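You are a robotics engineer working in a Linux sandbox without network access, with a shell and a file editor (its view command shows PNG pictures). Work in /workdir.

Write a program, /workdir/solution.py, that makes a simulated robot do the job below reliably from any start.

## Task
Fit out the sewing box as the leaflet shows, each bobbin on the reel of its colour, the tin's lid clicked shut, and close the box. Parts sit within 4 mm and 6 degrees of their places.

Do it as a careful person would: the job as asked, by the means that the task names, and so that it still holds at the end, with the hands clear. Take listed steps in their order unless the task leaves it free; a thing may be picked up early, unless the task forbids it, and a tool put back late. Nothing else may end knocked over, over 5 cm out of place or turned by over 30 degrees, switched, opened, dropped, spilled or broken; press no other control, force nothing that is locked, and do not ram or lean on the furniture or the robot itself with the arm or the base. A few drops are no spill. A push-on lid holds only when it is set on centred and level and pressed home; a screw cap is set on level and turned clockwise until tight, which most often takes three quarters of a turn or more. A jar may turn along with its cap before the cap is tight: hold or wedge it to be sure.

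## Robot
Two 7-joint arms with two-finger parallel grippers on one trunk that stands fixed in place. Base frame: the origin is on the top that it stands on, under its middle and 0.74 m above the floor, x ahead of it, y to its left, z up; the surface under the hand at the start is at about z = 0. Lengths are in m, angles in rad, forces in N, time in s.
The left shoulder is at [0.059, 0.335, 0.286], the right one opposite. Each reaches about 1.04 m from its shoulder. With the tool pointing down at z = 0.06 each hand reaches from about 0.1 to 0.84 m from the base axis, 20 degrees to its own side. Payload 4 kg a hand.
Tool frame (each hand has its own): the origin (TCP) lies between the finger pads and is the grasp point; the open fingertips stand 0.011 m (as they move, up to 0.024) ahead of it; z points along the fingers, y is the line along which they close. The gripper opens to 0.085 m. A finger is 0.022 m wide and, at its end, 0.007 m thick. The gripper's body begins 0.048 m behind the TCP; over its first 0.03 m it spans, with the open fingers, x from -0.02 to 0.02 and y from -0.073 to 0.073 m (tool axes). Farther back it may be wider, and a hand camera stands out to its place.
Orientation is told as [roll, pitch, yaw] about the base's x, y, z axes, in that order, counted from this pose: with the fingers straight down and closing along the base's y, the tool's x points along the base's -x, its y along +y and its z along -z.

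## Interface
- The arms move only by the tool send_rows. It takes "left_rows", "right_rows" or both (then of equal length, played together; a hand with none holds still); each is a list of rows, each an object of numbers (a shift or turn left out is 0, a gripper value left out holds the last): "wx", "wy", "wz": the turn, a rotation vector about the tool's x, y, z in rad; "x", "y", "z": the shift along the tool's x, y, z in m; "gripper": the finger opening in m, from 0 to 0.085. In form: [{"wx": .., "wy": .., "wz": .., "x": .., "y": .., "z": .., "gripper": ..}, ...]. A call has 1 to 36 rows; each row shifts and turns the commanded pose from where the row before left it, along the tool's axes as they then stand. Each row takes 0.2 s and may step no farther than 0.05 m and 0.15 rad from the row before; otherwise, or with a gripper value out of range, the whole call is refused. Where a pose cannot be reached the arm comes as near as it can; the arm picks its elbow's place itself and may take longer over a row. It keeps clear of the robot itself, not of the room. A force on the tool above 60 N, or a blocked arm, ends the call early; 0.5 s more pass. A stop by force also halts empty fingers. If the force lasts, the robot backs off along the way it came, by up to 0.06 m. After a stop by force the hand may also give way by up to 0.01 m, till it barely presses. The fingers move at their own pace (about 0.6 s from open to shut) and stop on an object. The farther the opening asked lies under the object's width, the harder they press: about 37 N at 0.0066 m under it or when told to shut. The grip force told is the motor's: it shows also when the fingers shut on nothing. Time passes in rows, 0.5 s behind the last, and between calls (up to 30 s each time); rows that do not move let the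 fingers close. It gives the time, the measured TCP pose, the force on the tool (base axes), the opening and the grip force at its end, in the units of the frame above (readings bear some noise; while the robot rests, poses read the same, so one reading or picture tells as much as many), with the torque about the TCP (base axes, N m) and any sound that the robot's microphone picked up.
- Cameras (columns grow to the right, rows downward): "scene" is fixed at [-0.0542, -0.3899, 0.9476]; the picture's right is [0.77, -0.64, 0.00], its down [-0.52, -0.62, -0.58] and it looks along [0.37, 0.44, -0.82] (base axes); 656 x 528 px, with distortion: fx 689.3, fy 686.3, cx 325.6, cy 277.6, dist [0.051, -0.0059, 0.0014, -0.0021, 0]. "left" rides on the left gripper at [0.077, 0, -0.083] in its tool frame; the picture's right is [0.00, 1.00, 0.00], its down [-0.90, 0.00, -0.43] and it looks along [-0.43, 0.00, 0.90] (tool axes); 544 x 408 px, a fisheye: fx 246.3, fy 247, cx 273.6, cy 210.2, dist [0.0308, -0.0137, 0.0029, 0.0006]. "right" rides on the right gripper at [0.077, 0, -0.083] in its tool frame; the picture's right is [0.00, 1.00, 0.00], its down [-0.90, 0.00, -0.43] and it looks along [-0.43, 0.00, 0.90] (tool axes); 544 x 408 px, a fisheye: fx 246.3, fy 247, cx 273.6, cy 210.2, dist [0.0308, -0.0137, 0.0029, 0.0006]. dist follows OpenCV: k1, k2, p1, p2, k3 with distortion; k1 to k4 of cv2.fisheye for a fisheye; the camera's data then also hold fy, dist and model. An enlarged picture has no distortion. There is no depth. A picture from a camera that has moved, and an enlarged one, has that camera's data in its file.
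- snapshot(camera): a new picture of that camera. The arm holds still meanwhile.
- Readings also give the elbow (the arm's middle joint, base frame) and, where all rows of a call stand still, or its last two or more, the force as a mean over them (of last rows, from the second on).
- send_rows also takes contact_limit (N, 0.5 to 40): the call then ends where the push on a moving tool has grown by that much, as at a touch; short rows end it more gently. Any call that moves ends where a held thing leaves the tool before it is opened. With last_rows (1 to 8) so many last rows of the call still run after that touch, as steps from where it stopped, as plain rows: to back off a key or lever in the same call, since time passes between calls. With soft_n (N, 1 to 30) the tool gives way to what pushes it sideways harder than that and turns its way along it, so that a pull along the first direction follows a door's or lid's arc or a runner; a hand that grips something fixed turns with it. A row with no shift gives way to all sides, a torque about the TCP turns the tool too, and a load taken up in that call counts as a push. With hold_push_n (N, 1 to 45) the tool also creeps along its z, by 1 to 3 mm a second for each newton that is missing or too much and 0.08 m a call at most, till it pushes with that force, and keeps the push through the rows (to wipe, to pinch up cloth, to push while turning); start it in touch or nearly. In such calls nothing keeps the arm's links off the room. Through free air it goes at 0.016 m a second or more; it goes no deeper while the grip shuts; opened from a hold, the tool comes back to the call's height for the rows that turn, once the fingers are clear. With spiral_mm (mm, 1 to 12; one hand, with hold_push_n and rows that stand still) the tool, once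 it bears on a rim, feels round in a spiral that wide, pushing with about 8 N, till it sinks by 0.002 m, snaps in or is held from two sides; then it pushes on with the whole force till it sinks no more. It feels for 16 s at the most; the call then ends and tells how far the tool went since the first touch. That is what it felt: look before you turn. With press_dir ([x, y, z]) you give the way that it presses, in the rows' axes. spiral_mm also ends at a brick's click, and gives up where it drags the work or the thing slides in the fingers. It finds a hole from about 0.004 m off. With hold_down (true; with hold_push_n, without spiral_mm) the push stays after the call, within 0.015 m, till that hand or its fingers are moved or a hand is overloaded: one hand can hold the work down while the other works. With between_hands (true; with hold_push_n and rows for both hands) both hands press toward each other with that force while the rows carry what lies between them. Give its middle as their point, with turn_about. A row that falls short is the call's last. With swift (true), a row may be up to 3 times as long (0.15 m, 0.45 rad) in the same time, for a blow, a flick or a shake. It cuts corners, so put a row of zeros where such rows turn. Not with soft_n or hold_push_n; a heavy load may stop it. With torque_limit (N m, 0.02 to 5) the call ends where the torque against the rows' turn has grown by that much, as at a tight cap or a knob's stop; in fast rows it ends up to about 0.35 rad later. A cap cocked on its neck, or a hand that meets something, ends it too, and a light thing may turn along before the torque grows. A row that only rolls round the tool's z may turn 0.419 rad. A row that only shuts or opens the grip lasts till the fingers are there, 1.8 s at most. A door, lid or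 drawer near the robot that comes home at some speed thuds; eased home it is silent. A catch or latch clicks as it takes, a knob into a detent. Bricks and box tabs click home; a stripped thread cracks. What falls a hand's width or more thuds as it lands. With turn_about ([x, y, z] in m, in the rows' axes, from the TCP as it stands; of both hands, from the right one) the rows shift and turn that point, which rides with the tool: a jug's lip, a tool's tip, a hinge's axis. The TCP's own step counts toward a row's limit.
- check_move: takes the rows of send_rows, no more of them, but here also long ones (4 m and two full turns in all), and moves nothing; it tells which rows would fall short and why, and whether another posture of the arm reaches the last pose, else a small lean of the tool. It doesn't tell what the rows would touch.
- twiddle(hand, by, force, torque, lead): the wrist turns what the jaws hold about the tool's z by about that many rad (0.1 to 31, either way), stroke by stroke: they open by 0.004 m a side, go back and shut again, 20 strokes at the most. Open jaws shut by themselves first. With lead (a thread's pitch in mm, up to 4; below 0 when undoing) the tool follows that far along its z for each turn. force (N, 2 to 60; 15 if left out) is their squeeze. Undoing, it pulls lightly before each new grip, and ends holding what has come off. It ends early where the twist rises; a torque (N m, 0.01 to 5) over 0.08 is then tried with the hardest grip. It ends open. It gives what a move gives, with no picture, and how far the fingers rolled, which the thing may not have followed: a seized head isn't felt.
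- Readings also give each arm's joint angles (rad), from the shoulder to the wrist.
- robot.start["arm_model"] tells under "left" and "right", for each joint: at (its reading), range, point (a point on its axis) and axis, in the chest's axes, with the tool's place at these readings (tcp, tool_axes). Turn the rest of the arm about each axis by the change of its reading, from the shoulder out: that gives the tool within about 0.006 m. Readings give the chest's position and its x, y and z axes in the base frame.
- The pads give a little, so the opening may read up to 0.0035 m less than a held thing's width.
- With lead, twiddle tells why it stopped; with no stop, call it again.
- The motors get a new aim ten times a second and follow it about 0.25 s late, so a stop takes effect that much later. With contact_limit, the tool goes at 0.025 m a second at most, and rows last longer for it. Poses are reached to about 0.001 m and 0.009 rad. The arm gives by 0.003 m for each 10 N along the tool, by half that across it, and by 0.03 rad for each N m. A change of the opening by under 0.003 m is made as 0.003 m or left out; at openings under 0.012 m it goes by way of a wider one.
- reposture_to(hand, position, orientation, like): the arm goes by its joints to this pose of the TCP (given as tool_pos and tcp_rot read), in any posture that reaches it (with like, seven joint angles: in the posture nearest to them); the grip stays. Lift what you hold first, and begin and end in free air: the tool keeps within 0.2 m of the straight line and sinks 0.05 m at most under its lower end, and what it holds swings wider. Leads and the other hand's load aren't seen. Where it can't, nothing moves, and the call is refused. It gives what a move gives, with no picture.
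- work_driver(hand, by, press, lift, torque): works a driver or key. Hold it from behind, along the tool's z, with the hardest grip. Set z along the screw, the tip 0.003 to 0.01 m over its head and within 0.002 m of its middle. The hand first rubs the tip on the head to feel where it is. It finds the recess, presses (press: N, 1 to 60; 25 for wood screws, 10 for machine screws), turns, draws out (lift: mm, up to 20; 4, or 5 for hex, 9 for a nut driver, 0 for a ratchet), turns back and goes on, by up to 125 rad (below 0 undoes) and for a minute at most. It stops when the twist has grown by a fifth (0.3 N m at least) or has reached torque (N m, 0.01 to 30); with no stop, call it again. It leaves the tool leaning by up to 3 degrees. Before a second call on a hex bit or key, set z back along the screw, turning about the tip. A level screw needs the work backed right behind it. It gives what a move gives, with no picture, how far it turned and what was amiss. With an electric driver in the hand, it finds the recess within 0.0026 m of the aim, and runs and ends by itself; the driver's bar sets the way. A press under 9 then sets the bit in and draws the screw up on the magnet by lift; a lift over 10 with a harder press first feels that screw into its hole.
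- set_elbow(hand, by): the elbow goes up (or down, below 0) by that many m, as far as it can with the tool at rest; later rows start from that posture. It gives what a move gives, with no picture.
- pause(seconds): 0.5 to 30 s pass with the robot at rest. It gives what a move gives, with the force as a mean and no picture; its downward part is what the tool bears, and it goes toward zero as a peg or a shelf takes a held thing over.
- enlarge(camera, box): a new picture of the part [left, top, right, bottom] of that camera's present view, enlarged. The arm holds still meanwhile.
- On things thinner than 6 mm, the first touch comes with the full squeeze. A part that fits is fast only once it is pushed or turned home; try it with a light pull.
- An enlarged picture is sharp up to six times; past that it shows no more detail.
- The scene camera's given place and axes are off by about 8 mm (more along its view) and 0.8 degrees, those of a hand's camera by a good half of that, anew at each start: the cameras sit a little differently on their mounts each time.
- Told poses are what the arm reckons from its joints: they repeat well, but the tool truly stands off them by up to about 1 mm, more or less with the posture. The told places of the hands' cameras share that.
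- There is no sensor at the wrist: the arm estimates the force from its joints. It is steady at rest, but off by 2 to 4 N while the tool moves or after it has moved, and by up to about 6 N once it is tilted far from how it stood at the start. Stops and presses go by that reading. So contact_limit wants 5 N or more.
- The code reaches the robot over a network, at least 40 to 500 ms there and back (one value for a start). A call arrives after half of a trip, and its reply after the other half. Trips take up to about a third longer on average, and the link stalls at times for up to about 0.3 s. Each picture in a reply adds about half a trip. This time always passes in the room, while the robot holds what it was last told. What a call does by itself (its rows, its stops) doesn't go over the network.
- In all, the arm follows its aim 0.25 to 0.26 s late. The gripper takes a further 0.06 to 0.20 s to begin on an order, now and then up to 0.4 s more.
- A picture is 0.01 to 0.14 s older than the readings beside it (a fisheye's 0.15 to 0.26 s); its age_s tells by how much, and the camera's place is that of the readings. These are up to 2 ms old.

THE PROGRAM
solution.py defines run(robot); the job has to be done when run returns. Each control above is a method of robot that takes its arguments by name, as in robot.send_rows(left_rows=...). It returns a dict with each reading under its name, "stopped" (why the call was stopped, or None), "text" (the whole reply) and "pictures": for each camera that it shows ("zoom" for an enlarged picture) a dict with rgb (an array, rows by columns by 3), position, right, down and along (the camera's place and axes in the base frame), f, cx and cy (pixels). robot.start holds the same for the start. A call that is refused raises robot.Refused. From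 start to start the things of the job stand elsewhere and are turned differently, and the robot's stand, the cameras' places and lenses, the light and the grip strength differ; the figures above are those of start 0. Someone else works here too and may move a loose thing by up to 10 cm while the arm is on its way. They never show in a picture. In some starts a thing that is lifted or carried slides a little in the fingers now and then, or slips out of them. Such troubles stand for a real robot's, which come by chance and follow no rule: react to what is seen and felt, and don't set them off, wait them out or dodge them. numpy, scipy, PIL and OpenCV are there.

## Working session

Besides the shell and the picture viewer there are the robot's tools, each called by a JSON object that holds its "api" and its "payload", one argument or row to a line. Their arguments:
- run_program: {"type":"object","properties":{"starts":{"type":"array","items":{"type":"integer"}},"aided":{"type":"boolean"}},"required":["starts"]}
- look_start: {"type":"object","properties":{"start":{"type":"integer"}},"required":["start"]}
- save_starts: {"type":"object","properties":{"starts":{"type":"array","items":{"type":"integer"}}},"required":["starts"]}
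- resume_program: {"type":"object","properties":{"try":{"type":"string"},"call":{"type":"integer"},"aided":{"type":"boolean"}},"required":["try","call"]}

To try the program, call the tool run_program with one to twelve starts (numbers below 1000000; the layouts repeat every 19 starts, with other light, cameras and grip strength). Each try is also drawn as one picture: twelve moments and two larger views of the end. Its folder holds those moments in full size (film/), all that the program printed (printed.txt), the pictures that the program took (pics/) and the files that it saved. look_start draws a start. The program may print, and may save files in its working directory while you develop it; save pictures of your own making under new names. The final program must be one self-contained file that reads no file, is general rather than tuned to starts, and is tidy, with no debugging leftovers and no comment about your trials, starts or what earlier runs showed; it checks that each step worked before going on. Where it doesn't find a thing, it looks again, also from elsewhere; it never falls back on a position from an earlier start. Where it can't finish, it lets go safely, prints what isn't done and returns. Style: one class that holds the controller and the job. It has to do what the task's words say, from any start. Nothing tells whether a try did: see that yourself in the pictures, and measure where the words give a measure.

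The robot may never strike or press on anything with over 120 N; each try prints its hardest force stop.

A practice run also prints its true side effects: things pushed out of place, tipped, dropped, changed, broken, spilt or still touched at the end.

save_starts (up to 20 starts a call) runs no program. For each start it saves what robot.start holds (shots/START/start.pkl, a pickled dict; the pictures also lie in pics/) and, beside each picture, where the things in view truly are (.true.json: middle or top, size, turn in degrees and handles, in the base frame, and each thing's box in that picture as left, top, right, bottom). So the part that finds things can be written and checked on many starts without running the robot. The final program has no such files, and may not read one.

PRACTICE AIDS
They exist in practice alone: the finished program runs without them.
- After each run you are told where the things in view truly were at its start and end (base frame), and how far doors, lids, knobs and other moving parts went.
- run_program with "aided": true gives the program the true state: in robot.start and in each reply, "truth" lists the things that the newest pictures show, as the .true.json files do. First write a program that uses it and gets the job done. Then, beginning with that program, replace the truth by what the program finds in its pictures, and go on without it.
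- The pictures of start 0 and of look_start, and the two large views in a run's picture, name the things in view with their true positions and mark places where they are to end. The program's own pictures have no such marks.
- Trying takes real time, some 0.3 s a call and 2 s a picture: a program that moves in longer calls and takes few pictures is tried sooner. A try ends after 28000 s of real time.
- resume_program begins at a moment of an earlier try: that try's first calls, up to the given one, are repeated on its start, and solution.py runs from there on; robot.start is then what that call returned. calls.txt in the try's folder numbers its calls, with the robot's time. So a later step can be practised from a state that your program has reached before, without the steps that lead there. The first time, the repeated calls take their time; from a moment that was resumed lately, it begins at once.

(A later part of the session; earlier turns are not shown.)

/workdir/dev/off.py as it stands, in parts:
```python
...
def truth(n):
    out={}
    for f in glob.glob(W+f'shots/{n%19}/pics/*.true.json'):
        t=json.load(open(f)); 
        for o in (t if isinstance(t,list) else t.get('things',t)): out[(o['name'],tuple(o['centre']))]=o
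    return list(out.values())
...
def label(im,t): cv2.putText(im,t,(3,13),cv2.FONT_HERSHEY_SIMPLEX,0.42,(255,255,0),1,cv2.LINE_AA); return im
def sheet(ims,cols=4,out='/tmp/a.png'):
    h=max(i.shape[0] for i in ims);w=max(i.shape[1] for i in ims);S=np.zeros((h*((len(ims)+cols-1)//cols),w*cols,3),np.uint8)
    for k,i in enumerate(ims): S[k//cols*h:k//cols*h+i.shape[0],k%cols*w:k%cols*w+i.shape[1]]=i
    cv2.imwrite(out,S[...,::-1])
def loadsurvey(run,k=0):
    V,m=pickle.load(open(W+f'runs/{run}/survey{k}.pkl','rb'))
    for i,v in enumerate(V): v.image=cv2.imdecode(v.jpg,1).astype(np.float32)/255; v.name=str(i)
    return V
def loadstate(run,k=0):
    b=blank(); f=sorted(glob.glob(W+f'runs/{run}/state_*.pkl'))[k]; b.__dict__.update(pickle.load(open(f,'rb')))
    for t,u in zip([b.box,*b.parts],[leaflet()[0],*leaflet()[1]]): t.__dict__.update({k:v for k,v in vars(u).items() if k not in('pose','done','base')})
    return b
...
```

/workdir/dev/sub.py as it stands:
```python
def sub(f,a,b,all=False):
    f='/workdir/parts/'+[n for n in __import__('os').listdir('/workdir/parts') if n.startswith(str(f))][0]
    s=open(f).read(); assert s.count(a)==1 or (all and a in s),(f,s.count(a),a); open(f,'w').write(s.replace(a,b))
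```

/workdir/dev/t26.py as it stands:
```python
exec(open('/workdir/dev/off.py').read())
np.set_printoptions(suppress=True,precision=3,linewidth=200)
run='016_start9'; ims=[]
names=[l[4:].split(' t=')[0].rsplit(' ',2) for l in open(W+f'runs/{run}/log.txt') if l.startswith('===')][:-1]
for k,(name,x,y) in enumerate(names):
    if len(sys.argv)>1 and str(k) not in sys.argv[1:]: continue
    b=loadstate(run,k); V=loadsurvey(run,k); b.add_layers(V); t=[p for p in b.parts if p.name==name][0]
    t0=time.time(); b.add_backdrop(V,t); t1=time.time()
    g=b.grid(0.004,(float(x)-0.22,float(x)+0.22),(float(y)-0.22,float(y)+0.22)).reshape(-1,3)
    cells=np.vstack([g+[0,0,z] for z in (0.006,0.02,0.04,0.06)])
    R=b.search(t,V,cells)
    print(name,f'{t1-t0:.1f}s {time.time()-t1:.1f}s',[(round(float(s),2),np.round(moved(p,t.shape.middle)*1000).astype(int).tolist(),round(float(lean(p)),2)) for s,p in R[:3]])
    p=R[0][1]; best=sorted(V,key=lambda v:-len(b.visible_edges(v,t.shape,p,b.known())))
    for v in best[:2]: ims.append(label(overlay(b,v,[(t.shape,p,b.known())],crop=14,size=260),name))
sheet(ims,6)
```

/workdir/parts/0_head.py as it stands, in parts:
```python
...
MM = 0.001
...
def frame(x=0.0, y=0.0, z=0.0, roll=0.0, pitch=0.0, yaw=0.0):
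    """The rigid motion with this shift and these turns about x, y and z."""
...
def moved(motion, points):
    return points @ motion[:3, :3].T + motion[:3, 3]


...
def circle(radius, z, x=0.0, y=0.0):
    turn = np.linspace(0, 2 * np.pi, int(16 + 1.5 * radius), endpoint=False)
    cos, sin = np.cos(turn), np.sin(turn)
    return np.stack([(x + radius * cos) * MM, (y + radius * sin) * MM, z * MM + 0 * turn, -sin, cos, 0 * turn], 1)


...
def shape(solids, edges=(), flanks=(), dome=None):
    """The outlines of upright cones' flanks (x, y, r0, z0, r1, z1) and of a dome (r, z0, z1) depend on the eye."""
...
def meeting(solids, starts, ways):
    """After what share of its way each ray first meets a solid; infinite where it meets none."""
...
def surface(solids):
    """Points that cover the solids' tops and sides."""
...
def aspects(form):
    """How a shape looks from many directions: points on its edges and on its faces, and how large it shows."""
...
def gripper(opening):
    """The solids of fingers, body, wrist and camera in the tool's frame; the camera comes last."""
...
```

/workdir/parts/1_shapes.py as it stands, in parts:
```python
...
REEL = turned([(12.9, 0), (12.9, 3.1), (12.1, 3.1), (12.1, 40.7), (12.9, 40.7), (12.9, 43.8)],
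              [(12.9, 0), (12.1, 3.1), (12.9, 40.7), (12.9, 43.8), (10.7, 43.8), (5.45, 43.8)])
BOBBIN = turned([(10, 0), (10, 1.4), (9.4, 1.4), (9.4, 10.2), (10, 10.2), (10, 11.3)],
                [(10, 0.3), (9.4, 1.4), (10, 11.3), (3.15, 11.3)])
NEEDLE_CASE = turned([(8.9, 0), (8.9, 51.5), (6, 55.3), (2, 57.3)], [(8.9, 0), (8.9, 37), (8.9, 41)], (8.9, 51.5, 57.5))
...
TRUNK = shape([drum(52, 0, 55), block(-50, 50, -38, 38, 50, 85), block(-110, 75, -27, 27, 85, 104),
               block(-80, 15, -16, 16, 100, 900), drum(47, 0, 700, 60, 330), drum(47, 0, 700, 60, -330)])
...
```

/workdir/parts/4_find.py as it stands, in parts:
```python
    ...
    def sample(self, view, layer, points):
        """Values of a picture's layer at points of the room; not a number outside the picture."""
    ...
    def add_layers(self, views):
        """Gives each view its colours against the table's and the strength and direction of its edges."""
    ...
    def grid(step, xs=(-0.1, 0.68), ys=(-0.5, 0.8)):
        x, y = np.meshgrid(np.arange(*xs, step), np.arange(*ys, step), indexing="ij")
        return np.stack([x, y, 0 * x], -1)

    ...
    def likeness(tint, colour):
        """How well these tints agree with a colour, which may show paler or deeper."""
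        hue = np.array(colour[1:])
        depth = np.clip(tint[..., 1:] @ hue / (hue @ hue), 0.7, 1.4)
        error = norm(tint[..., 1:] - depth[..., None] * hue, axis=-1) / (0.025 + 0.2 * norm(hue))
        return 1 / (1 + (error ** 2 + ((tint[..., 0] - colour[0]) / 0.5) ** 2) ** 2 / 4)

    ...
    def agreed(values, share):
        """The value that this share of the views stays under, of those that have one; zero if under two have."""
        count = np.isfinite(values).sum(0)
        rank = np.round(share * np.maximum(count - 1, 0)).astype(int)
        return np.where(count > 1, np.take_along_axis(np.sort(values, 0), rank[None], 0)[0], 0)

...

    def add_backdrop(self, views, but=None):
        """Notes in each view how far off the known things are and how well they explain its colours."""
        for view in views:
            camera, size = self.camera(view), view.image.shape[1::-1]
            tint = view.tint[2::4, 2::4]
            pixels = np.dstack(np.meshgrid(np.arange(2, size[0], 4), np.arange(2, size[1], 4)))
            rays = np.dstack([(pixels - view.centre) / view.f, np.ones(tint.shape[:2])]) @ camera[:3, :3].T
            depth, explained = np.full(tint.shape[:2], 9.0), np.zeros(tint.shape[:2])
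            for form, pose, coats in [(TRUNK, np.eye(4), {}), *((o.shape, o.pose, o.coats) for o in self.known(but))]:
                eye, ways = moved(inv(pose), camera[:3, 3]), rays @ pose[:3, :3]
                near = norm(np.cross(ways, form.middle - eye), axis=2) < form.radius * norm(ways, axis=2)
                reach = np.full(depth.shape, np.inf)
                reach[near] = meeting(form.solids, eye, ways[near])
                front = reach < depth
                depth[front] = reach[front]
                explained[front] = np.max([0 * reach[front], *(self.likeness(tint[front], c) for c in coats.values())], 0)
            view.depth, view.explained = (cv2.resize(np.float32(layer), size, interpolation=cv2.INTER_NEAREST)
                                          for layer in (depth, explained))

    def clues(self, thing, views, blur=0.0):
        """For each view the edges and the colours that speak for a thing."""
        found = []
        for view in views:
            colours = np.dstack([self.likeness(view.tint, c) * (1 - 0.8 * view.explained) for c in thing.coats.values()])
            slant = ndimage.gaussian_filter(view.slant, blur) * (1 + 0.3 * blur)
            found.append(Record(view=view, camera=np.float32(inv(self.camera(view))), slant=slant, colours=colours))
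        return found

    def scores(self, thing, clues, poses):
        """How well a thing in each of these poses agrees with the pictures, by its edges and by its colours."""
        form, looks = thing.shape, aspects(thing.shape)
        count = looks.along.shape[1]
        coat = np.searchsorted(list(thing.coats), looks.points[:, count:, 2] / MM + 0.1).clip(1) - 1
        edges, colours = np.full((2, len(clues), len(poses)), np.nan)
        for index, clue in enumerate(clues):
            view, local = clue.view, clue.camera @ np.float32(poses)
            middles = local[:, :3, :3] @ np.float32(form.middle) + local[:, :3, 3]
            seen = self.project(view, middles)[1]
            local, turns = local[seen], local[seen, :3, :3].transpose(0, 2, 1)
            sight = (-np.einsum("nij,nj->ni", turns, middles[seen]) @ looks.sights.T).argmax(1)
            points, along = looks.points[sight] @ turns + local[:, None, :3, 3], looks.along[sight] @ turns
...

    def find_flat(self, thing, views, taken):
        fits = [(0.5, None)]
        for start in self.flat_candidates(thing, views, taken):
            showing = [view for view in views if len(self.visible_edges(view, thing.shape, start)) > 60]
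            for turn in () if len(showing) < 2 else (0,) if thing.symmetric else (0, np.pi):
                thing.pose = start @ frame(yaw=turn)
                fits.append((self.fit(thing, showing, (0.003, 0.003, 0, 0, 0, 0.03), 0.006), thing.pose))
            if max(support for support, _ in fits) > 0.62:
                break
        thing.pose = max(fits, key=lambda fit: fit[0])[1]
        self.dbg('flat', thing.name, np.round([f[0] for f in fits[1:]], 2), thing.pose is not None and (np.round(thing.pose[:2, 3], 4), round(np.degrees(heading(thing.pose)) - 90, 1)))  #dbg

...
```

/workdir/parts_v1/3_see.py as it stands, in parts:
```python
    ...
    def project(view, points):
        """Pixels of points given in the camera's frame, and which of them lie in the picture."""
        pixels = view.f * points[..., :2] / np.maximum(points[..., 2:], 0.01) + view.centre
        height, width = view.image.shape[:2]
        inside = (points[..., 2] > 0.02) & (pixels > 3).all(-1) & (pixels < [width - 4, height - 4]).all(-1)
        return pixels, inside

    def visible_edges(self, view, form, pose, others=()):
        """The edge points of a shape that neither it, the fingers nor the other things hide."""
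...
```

View /tmp/a.png

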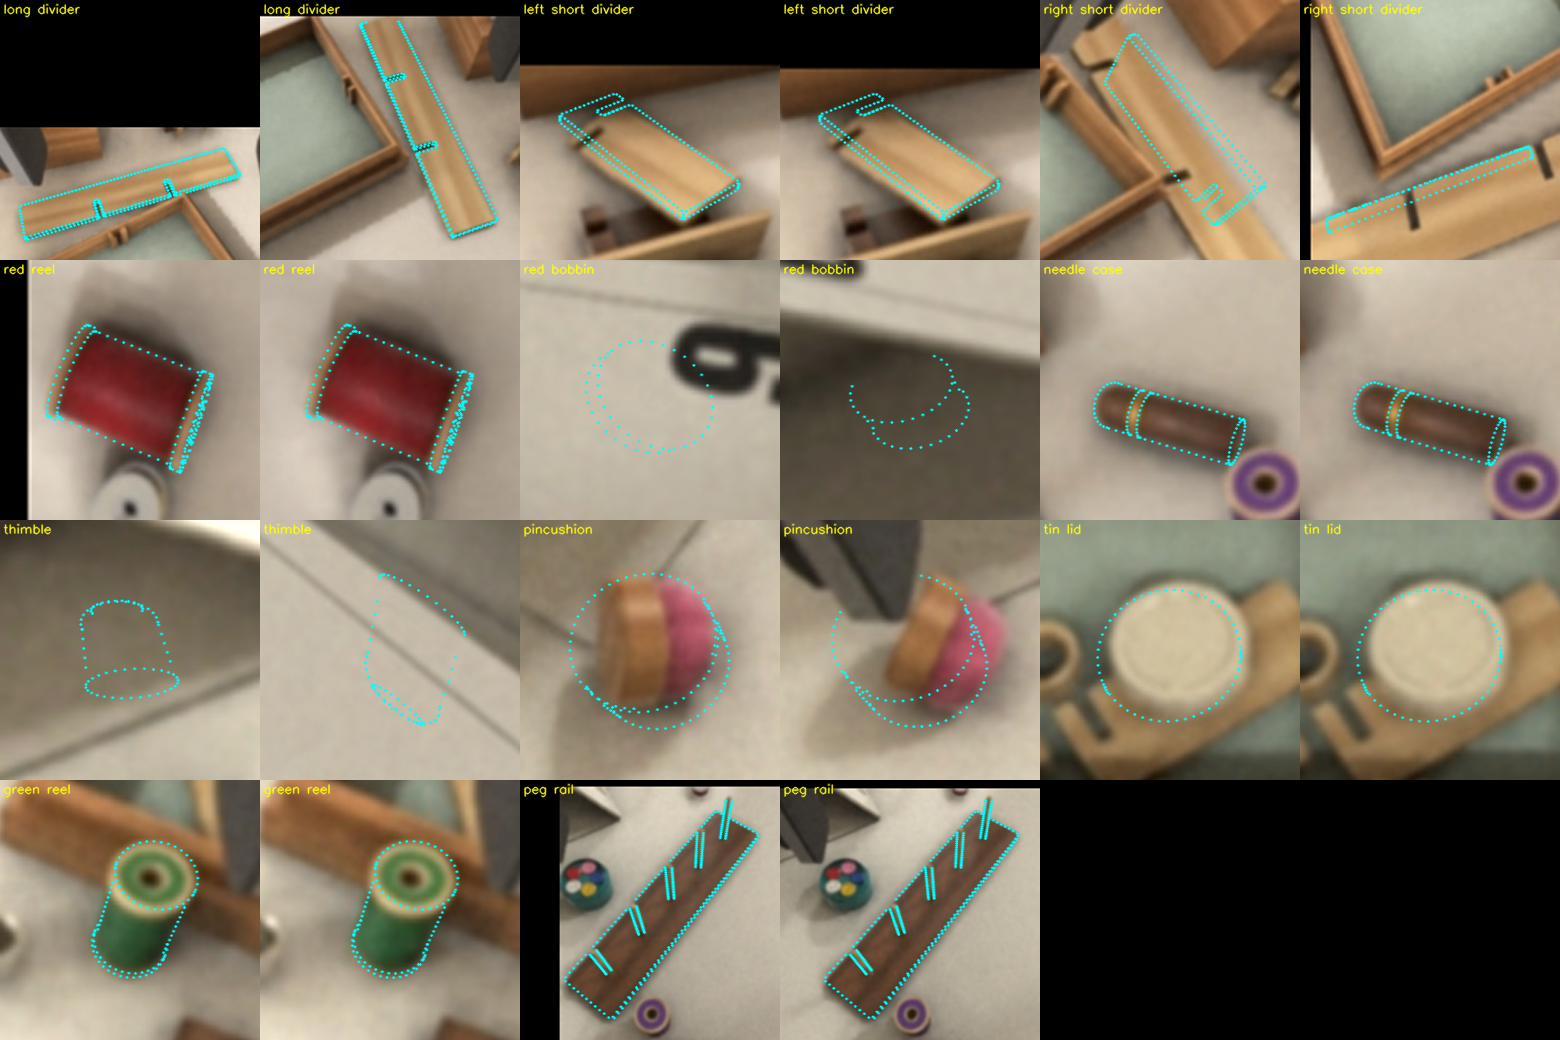

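```bash
cd /workdir && python3 - <<'E'
exec(open('dev/sub.py').read())
s=open('parts/4_find.py').read()
i=s.index("    def add_backdrop("); j=s.index("    def find_flat(self")
s=s[:i]+'''    def add_backdrop(self, views, but=None):
        """Notes in each view how far off the known things are and how well they explain its colours."""
        known = [(TRUNK, np.eye(4), {}), *((thing.shape, thing.pose, thing.coats) for thing in self.known(but))]
        for view in views:
            camera, size, tint = self.camera(view), view.image.shape[1::-1], view.tint[2::4, 2::4]
            pixels = np.dstack(np.meshgrid(np.arange(2, size[0], 4), np.arange(2, size[1], 4)))
            rays = np.dstack([(pixels - view.centre) / view.f, np.ones(tint.shape[:2])]) @ camera[:3, :3].T
            depth, explained = np.full(tint.shape[:2], 9.0), np.zeros(tint.shape[:2])
            for form, pose, coats in [*known, (shape(gripper(view.opening)[:8] / MM), view.tool, {})]:
                eye, ways = moved(inv(pose), camera[:3, 3]), rays @ pose[:3, :3]
                near = norm(np.cross(ways, form.middle - eye), axis=2) < form.radius * norm(ways, axis=2)
                reach = np.full(depth.shape, np.inf)
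                reach[near] = meeting(form.solids, eye, ways[near])
                front = reach < depth
                depth[front] = reach[front]
                explained[front] = np.max([0 * depth[front], *(self.likeness(tint[front], colour)
                                                               for colour in coats.values())], 0)
            view.depth, view.explained = (cv2.resize(np.float32(layer), size, interpolation=cv2.INTER_NEAREST)
                                          for layer in (depth, explained))

    def clues(self, thing, views, spot, blur):
        """For each view the colours that speak for a thing, and its edges, smeared by this length at the spot."""
        found = []
        for view in views:
            colours = np.dstack([self.likeness(view.tint, colour) for colour in thing.coats.values()])
            width = blur * view.f / max(norm(self.camera(view)[:3, 3] - spot), 0.1)
            found.append(Record(view=view, colours=colours * (1 - 0.8 * view.explained[..., None]), width=width,
                                slant=ndimage.gaussian_filter(view.slant, width) * np.hypot(1, 0.35 * width)))
        return found

    def scores(self, thing, clues, poses):
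        """How well a thing in each of these poses agrees with the pictures, by its edges and by its colours."""
        form, looks = thing.shape, aspects(thing.shape)
        count = looks.along.shape[1]
        coat = np.searchsorted(list(thing.coats), looks.points[:, count:, 2] / MM + 0.1).clip(1) - 1
        sums, weights = np.zeros((2, len(poses))), np.full(len(poses), 0.7)
        for clue in clues:
            view, local = clue.view, np.float32(inv(self.camera(clue.view)) @ poses)
            middles = local[:, :3, :3] @ np.float32(form.middle) + local[:, :3, 3]
            seen = self.project(view, middles)[1]
            local, turns = local[seen], local[seen, :3, :3].transpose(0, 2, 1)
            sight = (-np.einsum("nij,nj->ni", turns, middles[seen]) @ looks.sights.T).argmax(1)
            points, along = looks.points[sight] @ turns + local[:, None, :3, 3], looks.along[sight] @ turns
            pixels, inside = self.project(view, points)
            column, row = (np.where(inside, pixels[..., axis] + 0.5, 0).astype(int) for axis in (0, 1))
            free = inside & (points[..., 2] < view.depth[row, column] + 0.004)
            way = along[..., :2] * points[:, :count, 2:] - points[:, :count, :2] * along[..., 2:]
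            way = way[..., 0] - 1j * way[..., 1]
            edge = -(clue.slant[row[:, :count], column[:, :count]] * way ** 2).real / (abs(way) ** 2 + 1e-12)
            colour = clue.colours[row[:, count:], column[:, count:], coat[sight]]
            share = free.mean(1)
            means = np.array([(edge * free[:, :count]).mean(1), (colour * free[:, count:]).mean(1)])
            sums[:, seen] += np.sqrt(means.clip(0) * share) * share
            weights[seen] += share
        return (sums / weights) ** 2

    def search(self, thing, views, cells, tumbled=True):
        """The likeliest poses of a thing with its middle near one of the cells, each with its score.

        Random guesses (x, y, lift, pitch, slope, yaw) are bred over some rounds, apart for each spot.
        """
        form, random = thing.shape, np.random.default_rng(0)
        sharp, soft = (self.clues(thing, views, cells.mean(0), blur) for blur in (0.5 * MM, 2 * MM))
        promise = [self.sample(clue.view, ndimage.gaussian_filter(clue.colours.max(2), clue.width) * np.minimum(
            ndimage.gaussian_filter(abs(clue.view.slant) ** 2, 3.5 * clue.width), 0.15), cells) for clue in soft]
        promise = self.agreed(np.array(promise), 0.3) ** 2 + 1e-12
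        spots = cells[random.choice(len(cells), 15000, p=promise / promise.sum())]
        pitch = np.pi / 2 * random.choice([0, 0, 1, -1, 1, -1, 2], len(spots)) * tumbled
        pitch += random.uniform(-0.8, 0.8, len(spots)) * (random.random(len(spots)) < 0.2 * tumbled)
        lift = (spots[:, 2] - form.middle[2]) * (random.random(len(spots)) < 0.4 * tumbled)
        guesses = np.c_[spots[:, :2], lift, pitch, 0 * pitch, random.uniform(0, 2 * np.pi, len(spots))]
        corners = form.hull[::len(form.hull) // 60 + 1] - form.middle
        for step in np.geomspace(0.006, 0.0006, 18):
            guesses[:, 2] = guesses[:, 2].clip(0)
            poses = np.tile(np.eye(4), (len(guesses), 1, 1))
            poses[:, :3, :3] = Rotation.from_euler("yxz", guesses[:, 3:]).as_matrix()
            poses[:, :3, 3] = np.c_[guesses[:, :2], guesses[:, 2] - (poses[:, 2, :3] @ corners.T).min(1)]
            poses = poses @ frame(*-form.middle)
            edges, colours = self.scores(thing, soft if step > 0.0015 else sharp, poses)
            score = (edges + 20 * step * colours) * np.sqrt(colours) * (1 - 0.15 * (guesses[:, 2] > 2 * MM))
            order, groups = np.argsort(-score), []
            while len(order) and len(groups) < (24 if step > 0.003 else 6):
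                near = norm(guesses[order, :2] - guesses[order[0], :2], axis=1) < 0.7 * form.radius
                groups.append(order[near][:12])
                order = order[~near]
            kept = guesses[np.concatenate(groups)]
            spread = np.r_[step, step, step * tumbled, step / form.radius * np.array(
                [tumbled * 1.5, tumbled * bool(thing.plan), 1.5])]
            young = kept[random.integers(len(kept), size=1500)]
            guesses = np.vstack([kept, young + spread * random.normal(size=young.shape) * (random.random(young.shape) < 0.5)])
        return [(score[group[0]], poses[group[0]]) for group in groups]

'''+s[j:]
open('parts/4_find.py','w').write(s)
sub(1,"[(12.9, 0), (12.1, 3.1), (12.9, 40.7), (12.9, 43.8), (10.7, 43.8), (5.45, 43.8)])","[(12.1, 3.1), (12.9, 40.7), *product((12.9, 10.7, 5.45), (0, 43.8))])")
sub(1,"[(10, 0.3), (9.4, 1.4), (10, 11.3), (3.15, 11.3)])","[(10, 0.3), (9.4, 1.4), (10, 11.3), (3.15, 11.3), (3.15, 0)])")
s=open('dev/t26.py').read()
s=s.replace("    cells=np.vstack([g","    g=g[cKDTree(b.sheets[:,:2]).query(g[:,:2])[0]>0.012]\n    cells=np.vstack([g").replace("for v in best[:2]:","for v in (best[0],best[2]):")
open('dev/t26.py','w').write(s)
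E
python3 dev/t26.py
```

```text
long divider 0.6s 4.1s [(0.49, [333, 355, 4], 1.5), (0.2, [416, 337, 3], 1.57), (0.18, [250, 370, 3], 1.61)]
left short divider 0.5s 3.0s [(0.57, [398, 460, 15], 1.57), (0.39, [404, 342, 3], 1.57), (0.27, [339, 354, 6], 1.42)]
right short divider 0.5s 2.4s [(0.38, [258, 128, 11], 1.39), (0.28, [330, 353, 8], 1.66), (0.21, [377, 275, 23], 0.2)]
red reel 0.4s 3.2s [(0.36, [124, 35, 13], 1.56), (0.12, [110, 24, 25], 0.37), (0.11, [141, 30, 26], 0.86)]
red bobbin 0.4s 3.8s [(0.4, [260, -261, 6], 0.01), (0.24, [268, -261, 8], 0.22), (0.19, [29, -168, 7], 0.17)]
needle case 0.5s 3.6s [(0.39, [405, -3, 10], 1.63), (0.19, [420, -18, 13], 1.42), (0.12, [391, 14, 10], 1.63)]
thimble 0.4s 2.5s [(0.37, [216, 5, 11], 0.07), (0.2, [355, 11, 9], 1.8), (0.19, [249, -328, 10], 1.65)]
pincushion 0.3s 2.9s [(0.31, [540, -236, 19], 0.0), (0.2, [423, -195, 25], 0.35), (0.14, [546, -215, 56], 0.19)]
tin lid 0.4s 2.7s [(0.63, [268, 136, 14], 2.88), (0.29, [393, 235, 26], 1.29), (0.27, [393, 215, 26], 1.31)]
green reel 0.4s 4.0s [(0.49, [255, 36, 22], 0.01), (0.13, [273, 37, 24], 0.8), (0.11, [242, 24, 26], 0.56)]
peg rail 0.4s 4.2s [(0.6, [357, -147, 34], 0.01), (0.2, [438, -108, 34], 0.02), (0.17, [275, -185, 34], 0.0)]
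```

View /tmp/a.png

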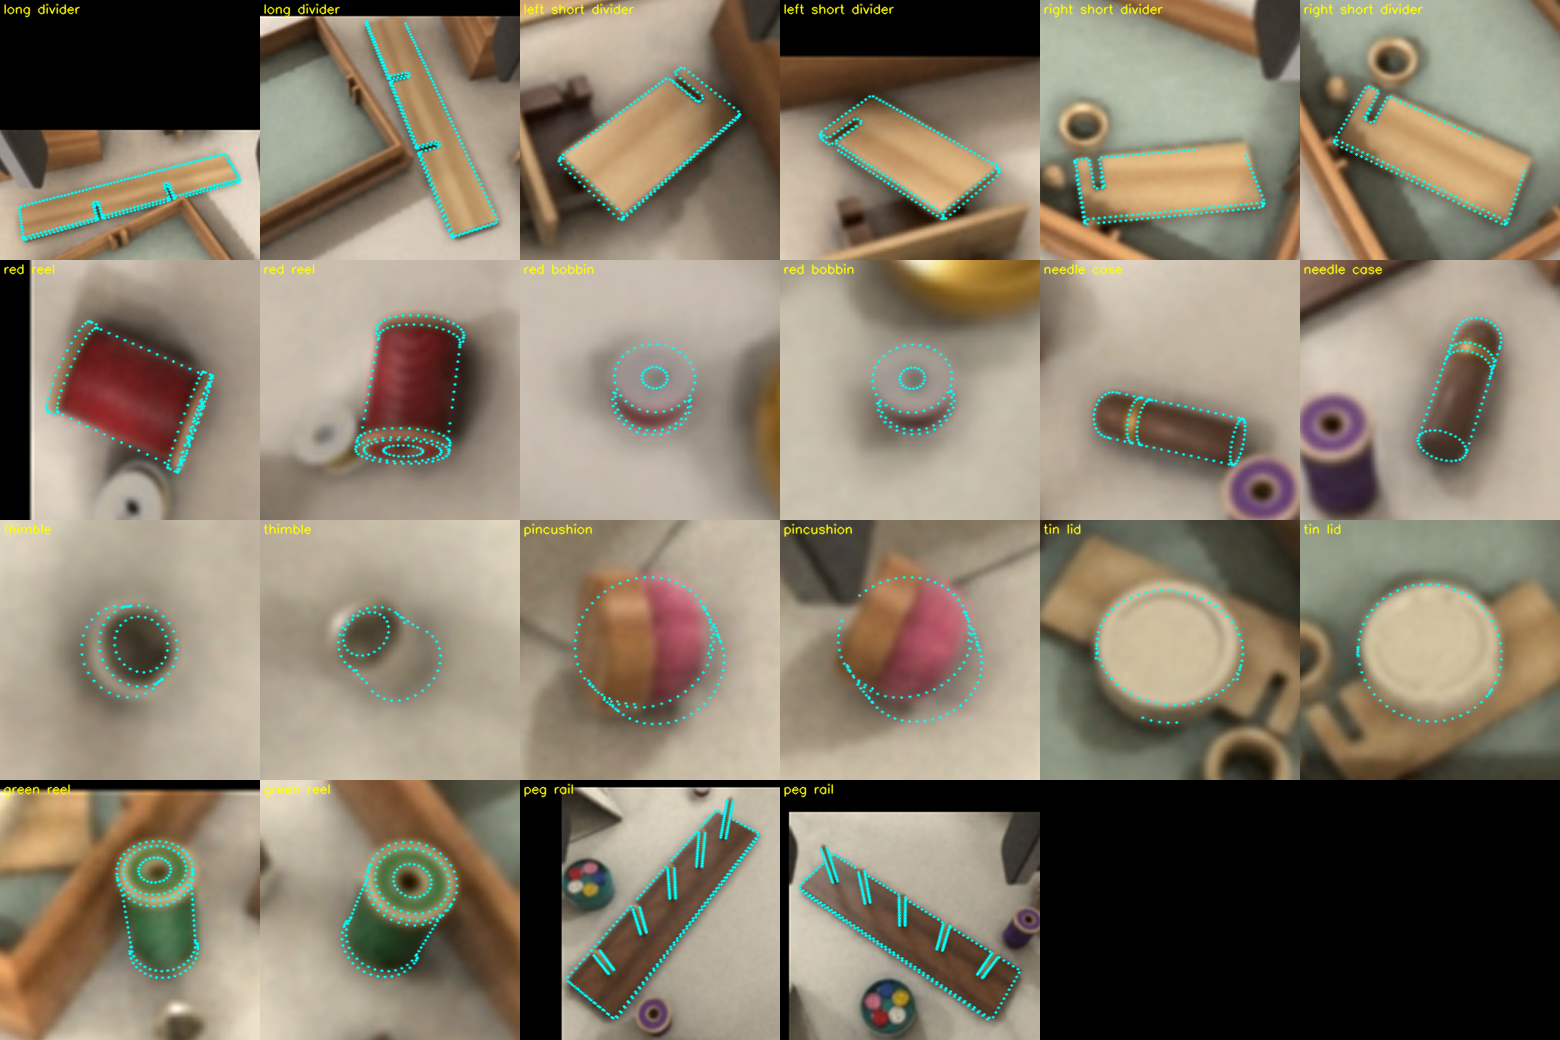

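```bash
cd /workdir && python3 - <<'E'
exec(open('dev/sub.py').read())
sub(4,'''            score = (edges + 20 * step * colours) * np.sqrt(colours) * (1 - 0.15 * (guesses[:, 2] > 2 * MM))
            order, groups = np.argsort(-score), []
            while len(order) and len(groups) < (24 if step > 0.003 else 6):
                near = norm(guesses[order, :2] - guesses[order[0], :2], axis=1) < 0.7 * form.radius
''','''            score = (edges + 20 * step * colours) * np.sqrt(colours) * (1 - 0.1 * (guesses[:, 2] > 2 * MM))
            score[poses[:, 2, 2] < 0.9] *= 0.6 + 0.3 * min(1, 2 * form.middle[2] / max(thing.width, MM))
            marks = np.c_[guesses[:, :2] / form.radius, poses[:, :3, 2] / 1.5, poses[:, :3, 1] / 1.5 * bool(thing.plan)]
            order, groups = np.argsort(-score), []
            while len(order) and len(groups) < (30 if step > 0.003 else 10):
                near = norm(marks[order] - marks[order[0]], axis=1) < 0.7
''')
E
cat > dev/t27.py <<'E'
exec(open('/workdir/dev/off.py').read())
np.set_printoptions(suppress=True,precision=3,linewidth=200)
def tr(n):
    T=truth(n); out={}
    for o in T: out.setdefault(o['name'],set()).add(tuple(np.round(o['centre'][:2],4)))
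    return out
for run in sys.argv[1:]:
    b=loadstate(run,0); V=loadsurvey(run,0); old={t.name:t.pose for t in b.parts}
    R=[t for t in b.parts if t.top]
    for t in R: t.pose=None
    b.add_layers(V); t0=time.time(); b.add_backdrop(V)
    g=b.grid(0.003,(-0.04,0.68)).reshape(-1,3)
    g=g[cKDTree(np.vstack([b.sheets, TRUNK.surface[TRUNK.surface[:, 2] < 0.05]])[:,:2]).query(g[:,:2],distance_upper_bound=0.02)[0]>0.012]
    C={t.name:b.search(t,V,g+[0,0,t.shape.middle[2]],False) for t in R}
    pickle.dump(C,open(f'/tmp/C_{run}.pkl','wb'))
    T=tr(int(run.split('start')[1])); allp=[(k,np.array(p)) for k,v in T.items() for p in v]
    who=lambda p:min([(norm(q[:2,3]-p[:2,3]),n) for n,q in old.items() if q is not None]+[(norm(q-p[:2,3])+0.004,'T:'+k) for k,q in allp]+[(0.02,'-')])[1]
    print(run,round(time.time()-t0))
    for t in R:
        c=C[t.name]; o=[x for x in c[1:] if norm((x[1]-c[0][1])[:2,3])>0.02]
        w=who(c[0][1])
        if w!=t.name or (o and o[0][0]>0.6*c[0][0]): print('  ',t.name,[(round(float(s),2),who(p)) for s,p in [c[0]]+o[:2]],'' if w==t.name else 'XX')
    print('   min',sorted((round(float(C[t.name][0][0]),2),t.name) for t in R)[:3])
E
(python3 dev/t27.py 015_start6 015_start8 > /tmp/o1 &  python3 dev/t27.py 015_start7 014_start4 > /tmp/o2; wait); cat /tmp/o1 /tmp/o2
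```

```text
015_start6 257
   red bobbin [(0.44, 'purple bobbin'), (0.42, 'red bobbin'), (0.38, 'blue bobbin')] XX
   yellow bobbin [(0.45, 'yellow bobbin'), (0.29, 'green bobbin'), (0.22, '-')] 
   green bobbin [(0.4, 'green bobbin'), (0.4, 'blue bobbin'), (0.34, 'purple bobbin')] 
   blue bobbin [(0.48, 'blue bobbin'), (0.45, 'purple bobbin'), (0.39, 'green bobbin')] 
   purple bobbin [(0.48, 'purple bobbin'), (0.46, 'blue bobbin'), (0.36, 'green bobbin')] 
   needle case [(0.54, 'needle case'), (0.32, '-'), (0.22, 'red reel')] 
   thimble [(0.28, '-'), (0.24, 'yellow bobbin'), (0.22, 'thimble')] XX
   min [(0.28, 'thimble'), (0.34, 'green reel'), (0.4, 'green bobbin')]
015_start8 268
   red bobbin [(0.46, 'red bobbin'), (0.39, 'purple bobbin'), (0.33, 'blue bobbin')] 
   yellow bobbin [(0.32, 'yellow bobbin'), (0.23, '-'), (0.23, '-')] 
   green bobbin [(0.49, 'green bobbin'), (0.4, 'blue bobbin'), (0.32, 'purple bobbin')] 
   blue bobbin [(0.53, 'blue bobbin'), (0.49, 'purple bobbin'), (0.45, 'green bobbin')] 
   purple bobbin [(0.52, 'purple bobbin'), (0.5, 'blue bobbin'), (0.42, 'red bobbin')] 
   min [(0.32, 'yellow bobbin'), (0.36, 'thimble'), (0.39, 'blue reel')]
015_start7 239
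   red bobbin [(0.54, 'purple bobbin'), (0.47, 'blue bobbin'), (0.42, 'red bobbin')] XX
   green bobbin [(0.43, 'green bobbin'), (0.42, 'blue bobbin'), (0.36, 'yellow bobbin')] 
   blue bobbin [(0.58, 'blue bobbin'), (0.51, 'purple bobbin'), (0.43, 'green bobbin')] 
   purple bobbin [(0.56, 'blue bobbin'), (0.56, 'purple bobbin'), (0.42, 'green bobbin')] XX
   needle case [(0.59, 'needle case'), (0.35, '-'), (0.26, 'red reel')] 
   thimble [(0.13, '-'), (0.13, '-'), (0.13, '-')] XX
   min [(0.13, 'thimble'), (0.39, 'tin lid'), (0.41, 'yellow bobbin')]
014_start4 261
   red bobbin [(0.43, 'purple bobbin'), (0.42, 'red bobbin'), (0.34, 'yellow bobbin')] XX
   green bobbin [(0.44, 'green bobbin'), (0.35, 'blue bobbin'), (0.29, 'yellow bobbin')] 
   blue bobbin [(0.46, 'blue bobbin'), (0.43, 'green bobbin'), (0.42, 'purple bobbin')] 
   purple bobbin [(0.49, 'purple bobbin'), (0.44, 'blue bobbin'), (0.41, 'green bobbin')] 
   thimble [(0.22, 'yellow bobbin'), (0.22, 'thimble'), (0.22, 'thimble')] XX
   min [(0.22, 'thimble'), (0.35, 'blue reel'), (0.39, 'yellow bobbin')]
```

```bash
cd /workdir && python3 - <<'E'
exec(open('/workdir/dev/off.py').read())
for n in (6,7,8,4,9): print(n,[(o['name'],o['centre']) for o in truth(n) if 'thimble' in o['name']])
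ims=[]
for run in ('015_start6','015_start7','015_start8','014_start4'):
    n=int(run.split('start')[1]); T=[o['centre'] for o in truth(n) if 'thimble' in o['name']]
    b=loadstate(run,0); V=loadsurvey(run,0); t=[p for p in b.parts if p.name=='thimble'][0]
    p=frame(*T[0][:2]) if T else t.pose
    S=[v for v in V if len(b.visible_edges(v,t.shape,p,b.known(t)))>15]
    S.sort(key=lambda v:norm(b.camera(v)[:3,3]-p[:3,3]))
    row=[]
    for v in S[:10]:
        u=b.project(v,moved(inv(b.camera(v)),p[:3,3]+[0,0,0.01]))[0]
        c=cv2.getRectSubPix(v.image,(56,56),tuple(map(float,u)))[::-1,::-1]
        row.append(np.clip(cv2.resize(c,(160,160),interpolation=cv2.INTER_CUBIC)*200/np.percentile(v.image,95),0,255).astype(np.uint8))
    ims+=row+[np.zeros((160,160,3),np.uint8)]*(10-len(row))
sheet(ims,10)
E
```

```text
6 []
7 []
8 []
4 []
9 []
```

View /tmp/a.png

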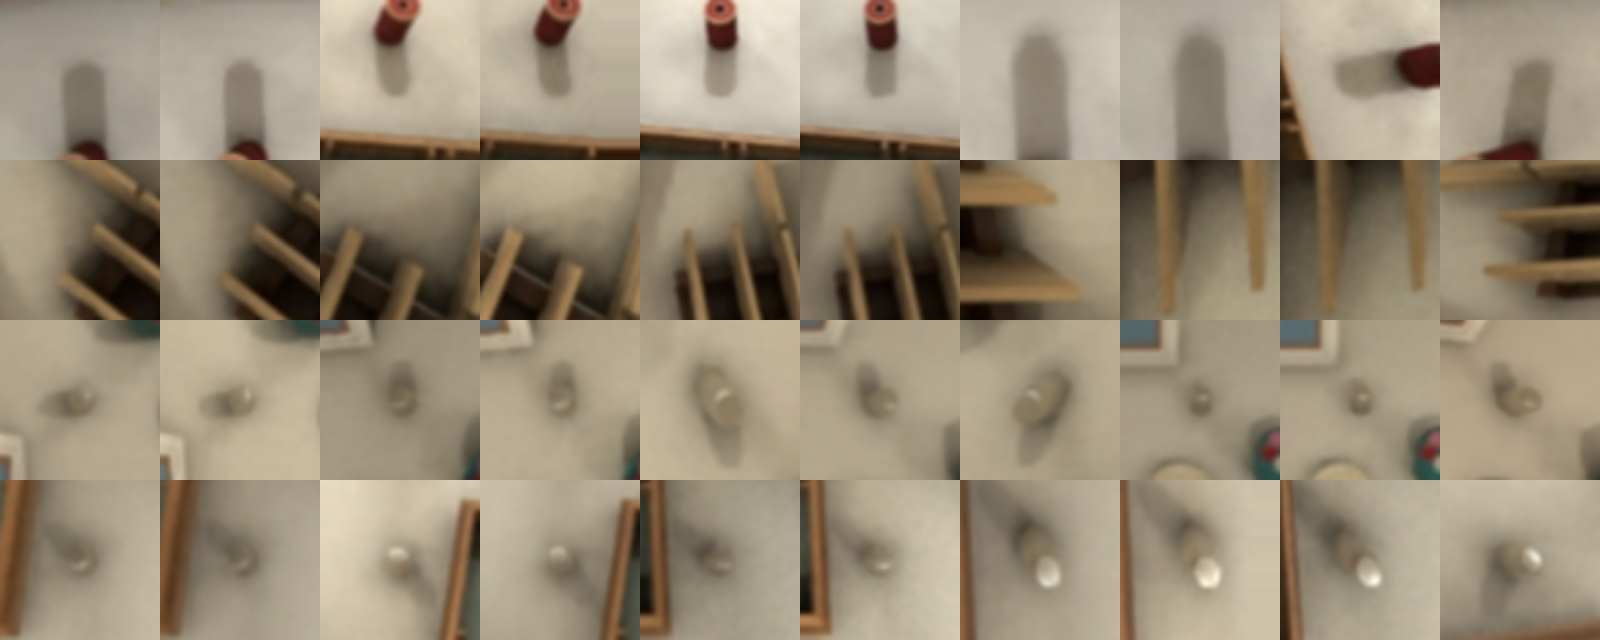

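```bash
cd /workdir && python3 - <<'E'
exec(open('/workdir/dev/off.py').read())
run='015_start7'; b=loadstate(run,0); V=loadsurvey(run,0); ims=[]
print(b.sheets[(b.sheets[:,2]==0)&(b.sheets[:,1]<0.05)].min(0),b.sheets[(b.sheets[:,2]==0)&(b.sheets[:,1]<0.05)].max(0))
for i in (8,10,12,13,14,16,22,24):
    v=V[i]; im=np.ascontiguousarray((np.clip(v.image*200/np.percentile(v.image,95),0,255)).astype(np.uint8))
    P=b.sheets[b.sheets[:,2]==0]; u,ok=b.project(v,moved(inv(b.camera(v)),P))
    for q in u[ok]: cv2.circle(im,(int(q[0]),int(q[1])),1,(0,255,255),-1)
    ims.append(label(np.ascontiguousarray(cv2.resize(im[::-1,::-1],(420,420))),f'{i}'))
sheet(ims,4)
E
```

```text
[ 0.35629282 -0.68551275  0.        ] [0.70383355 0.0470527  0.        ]
```

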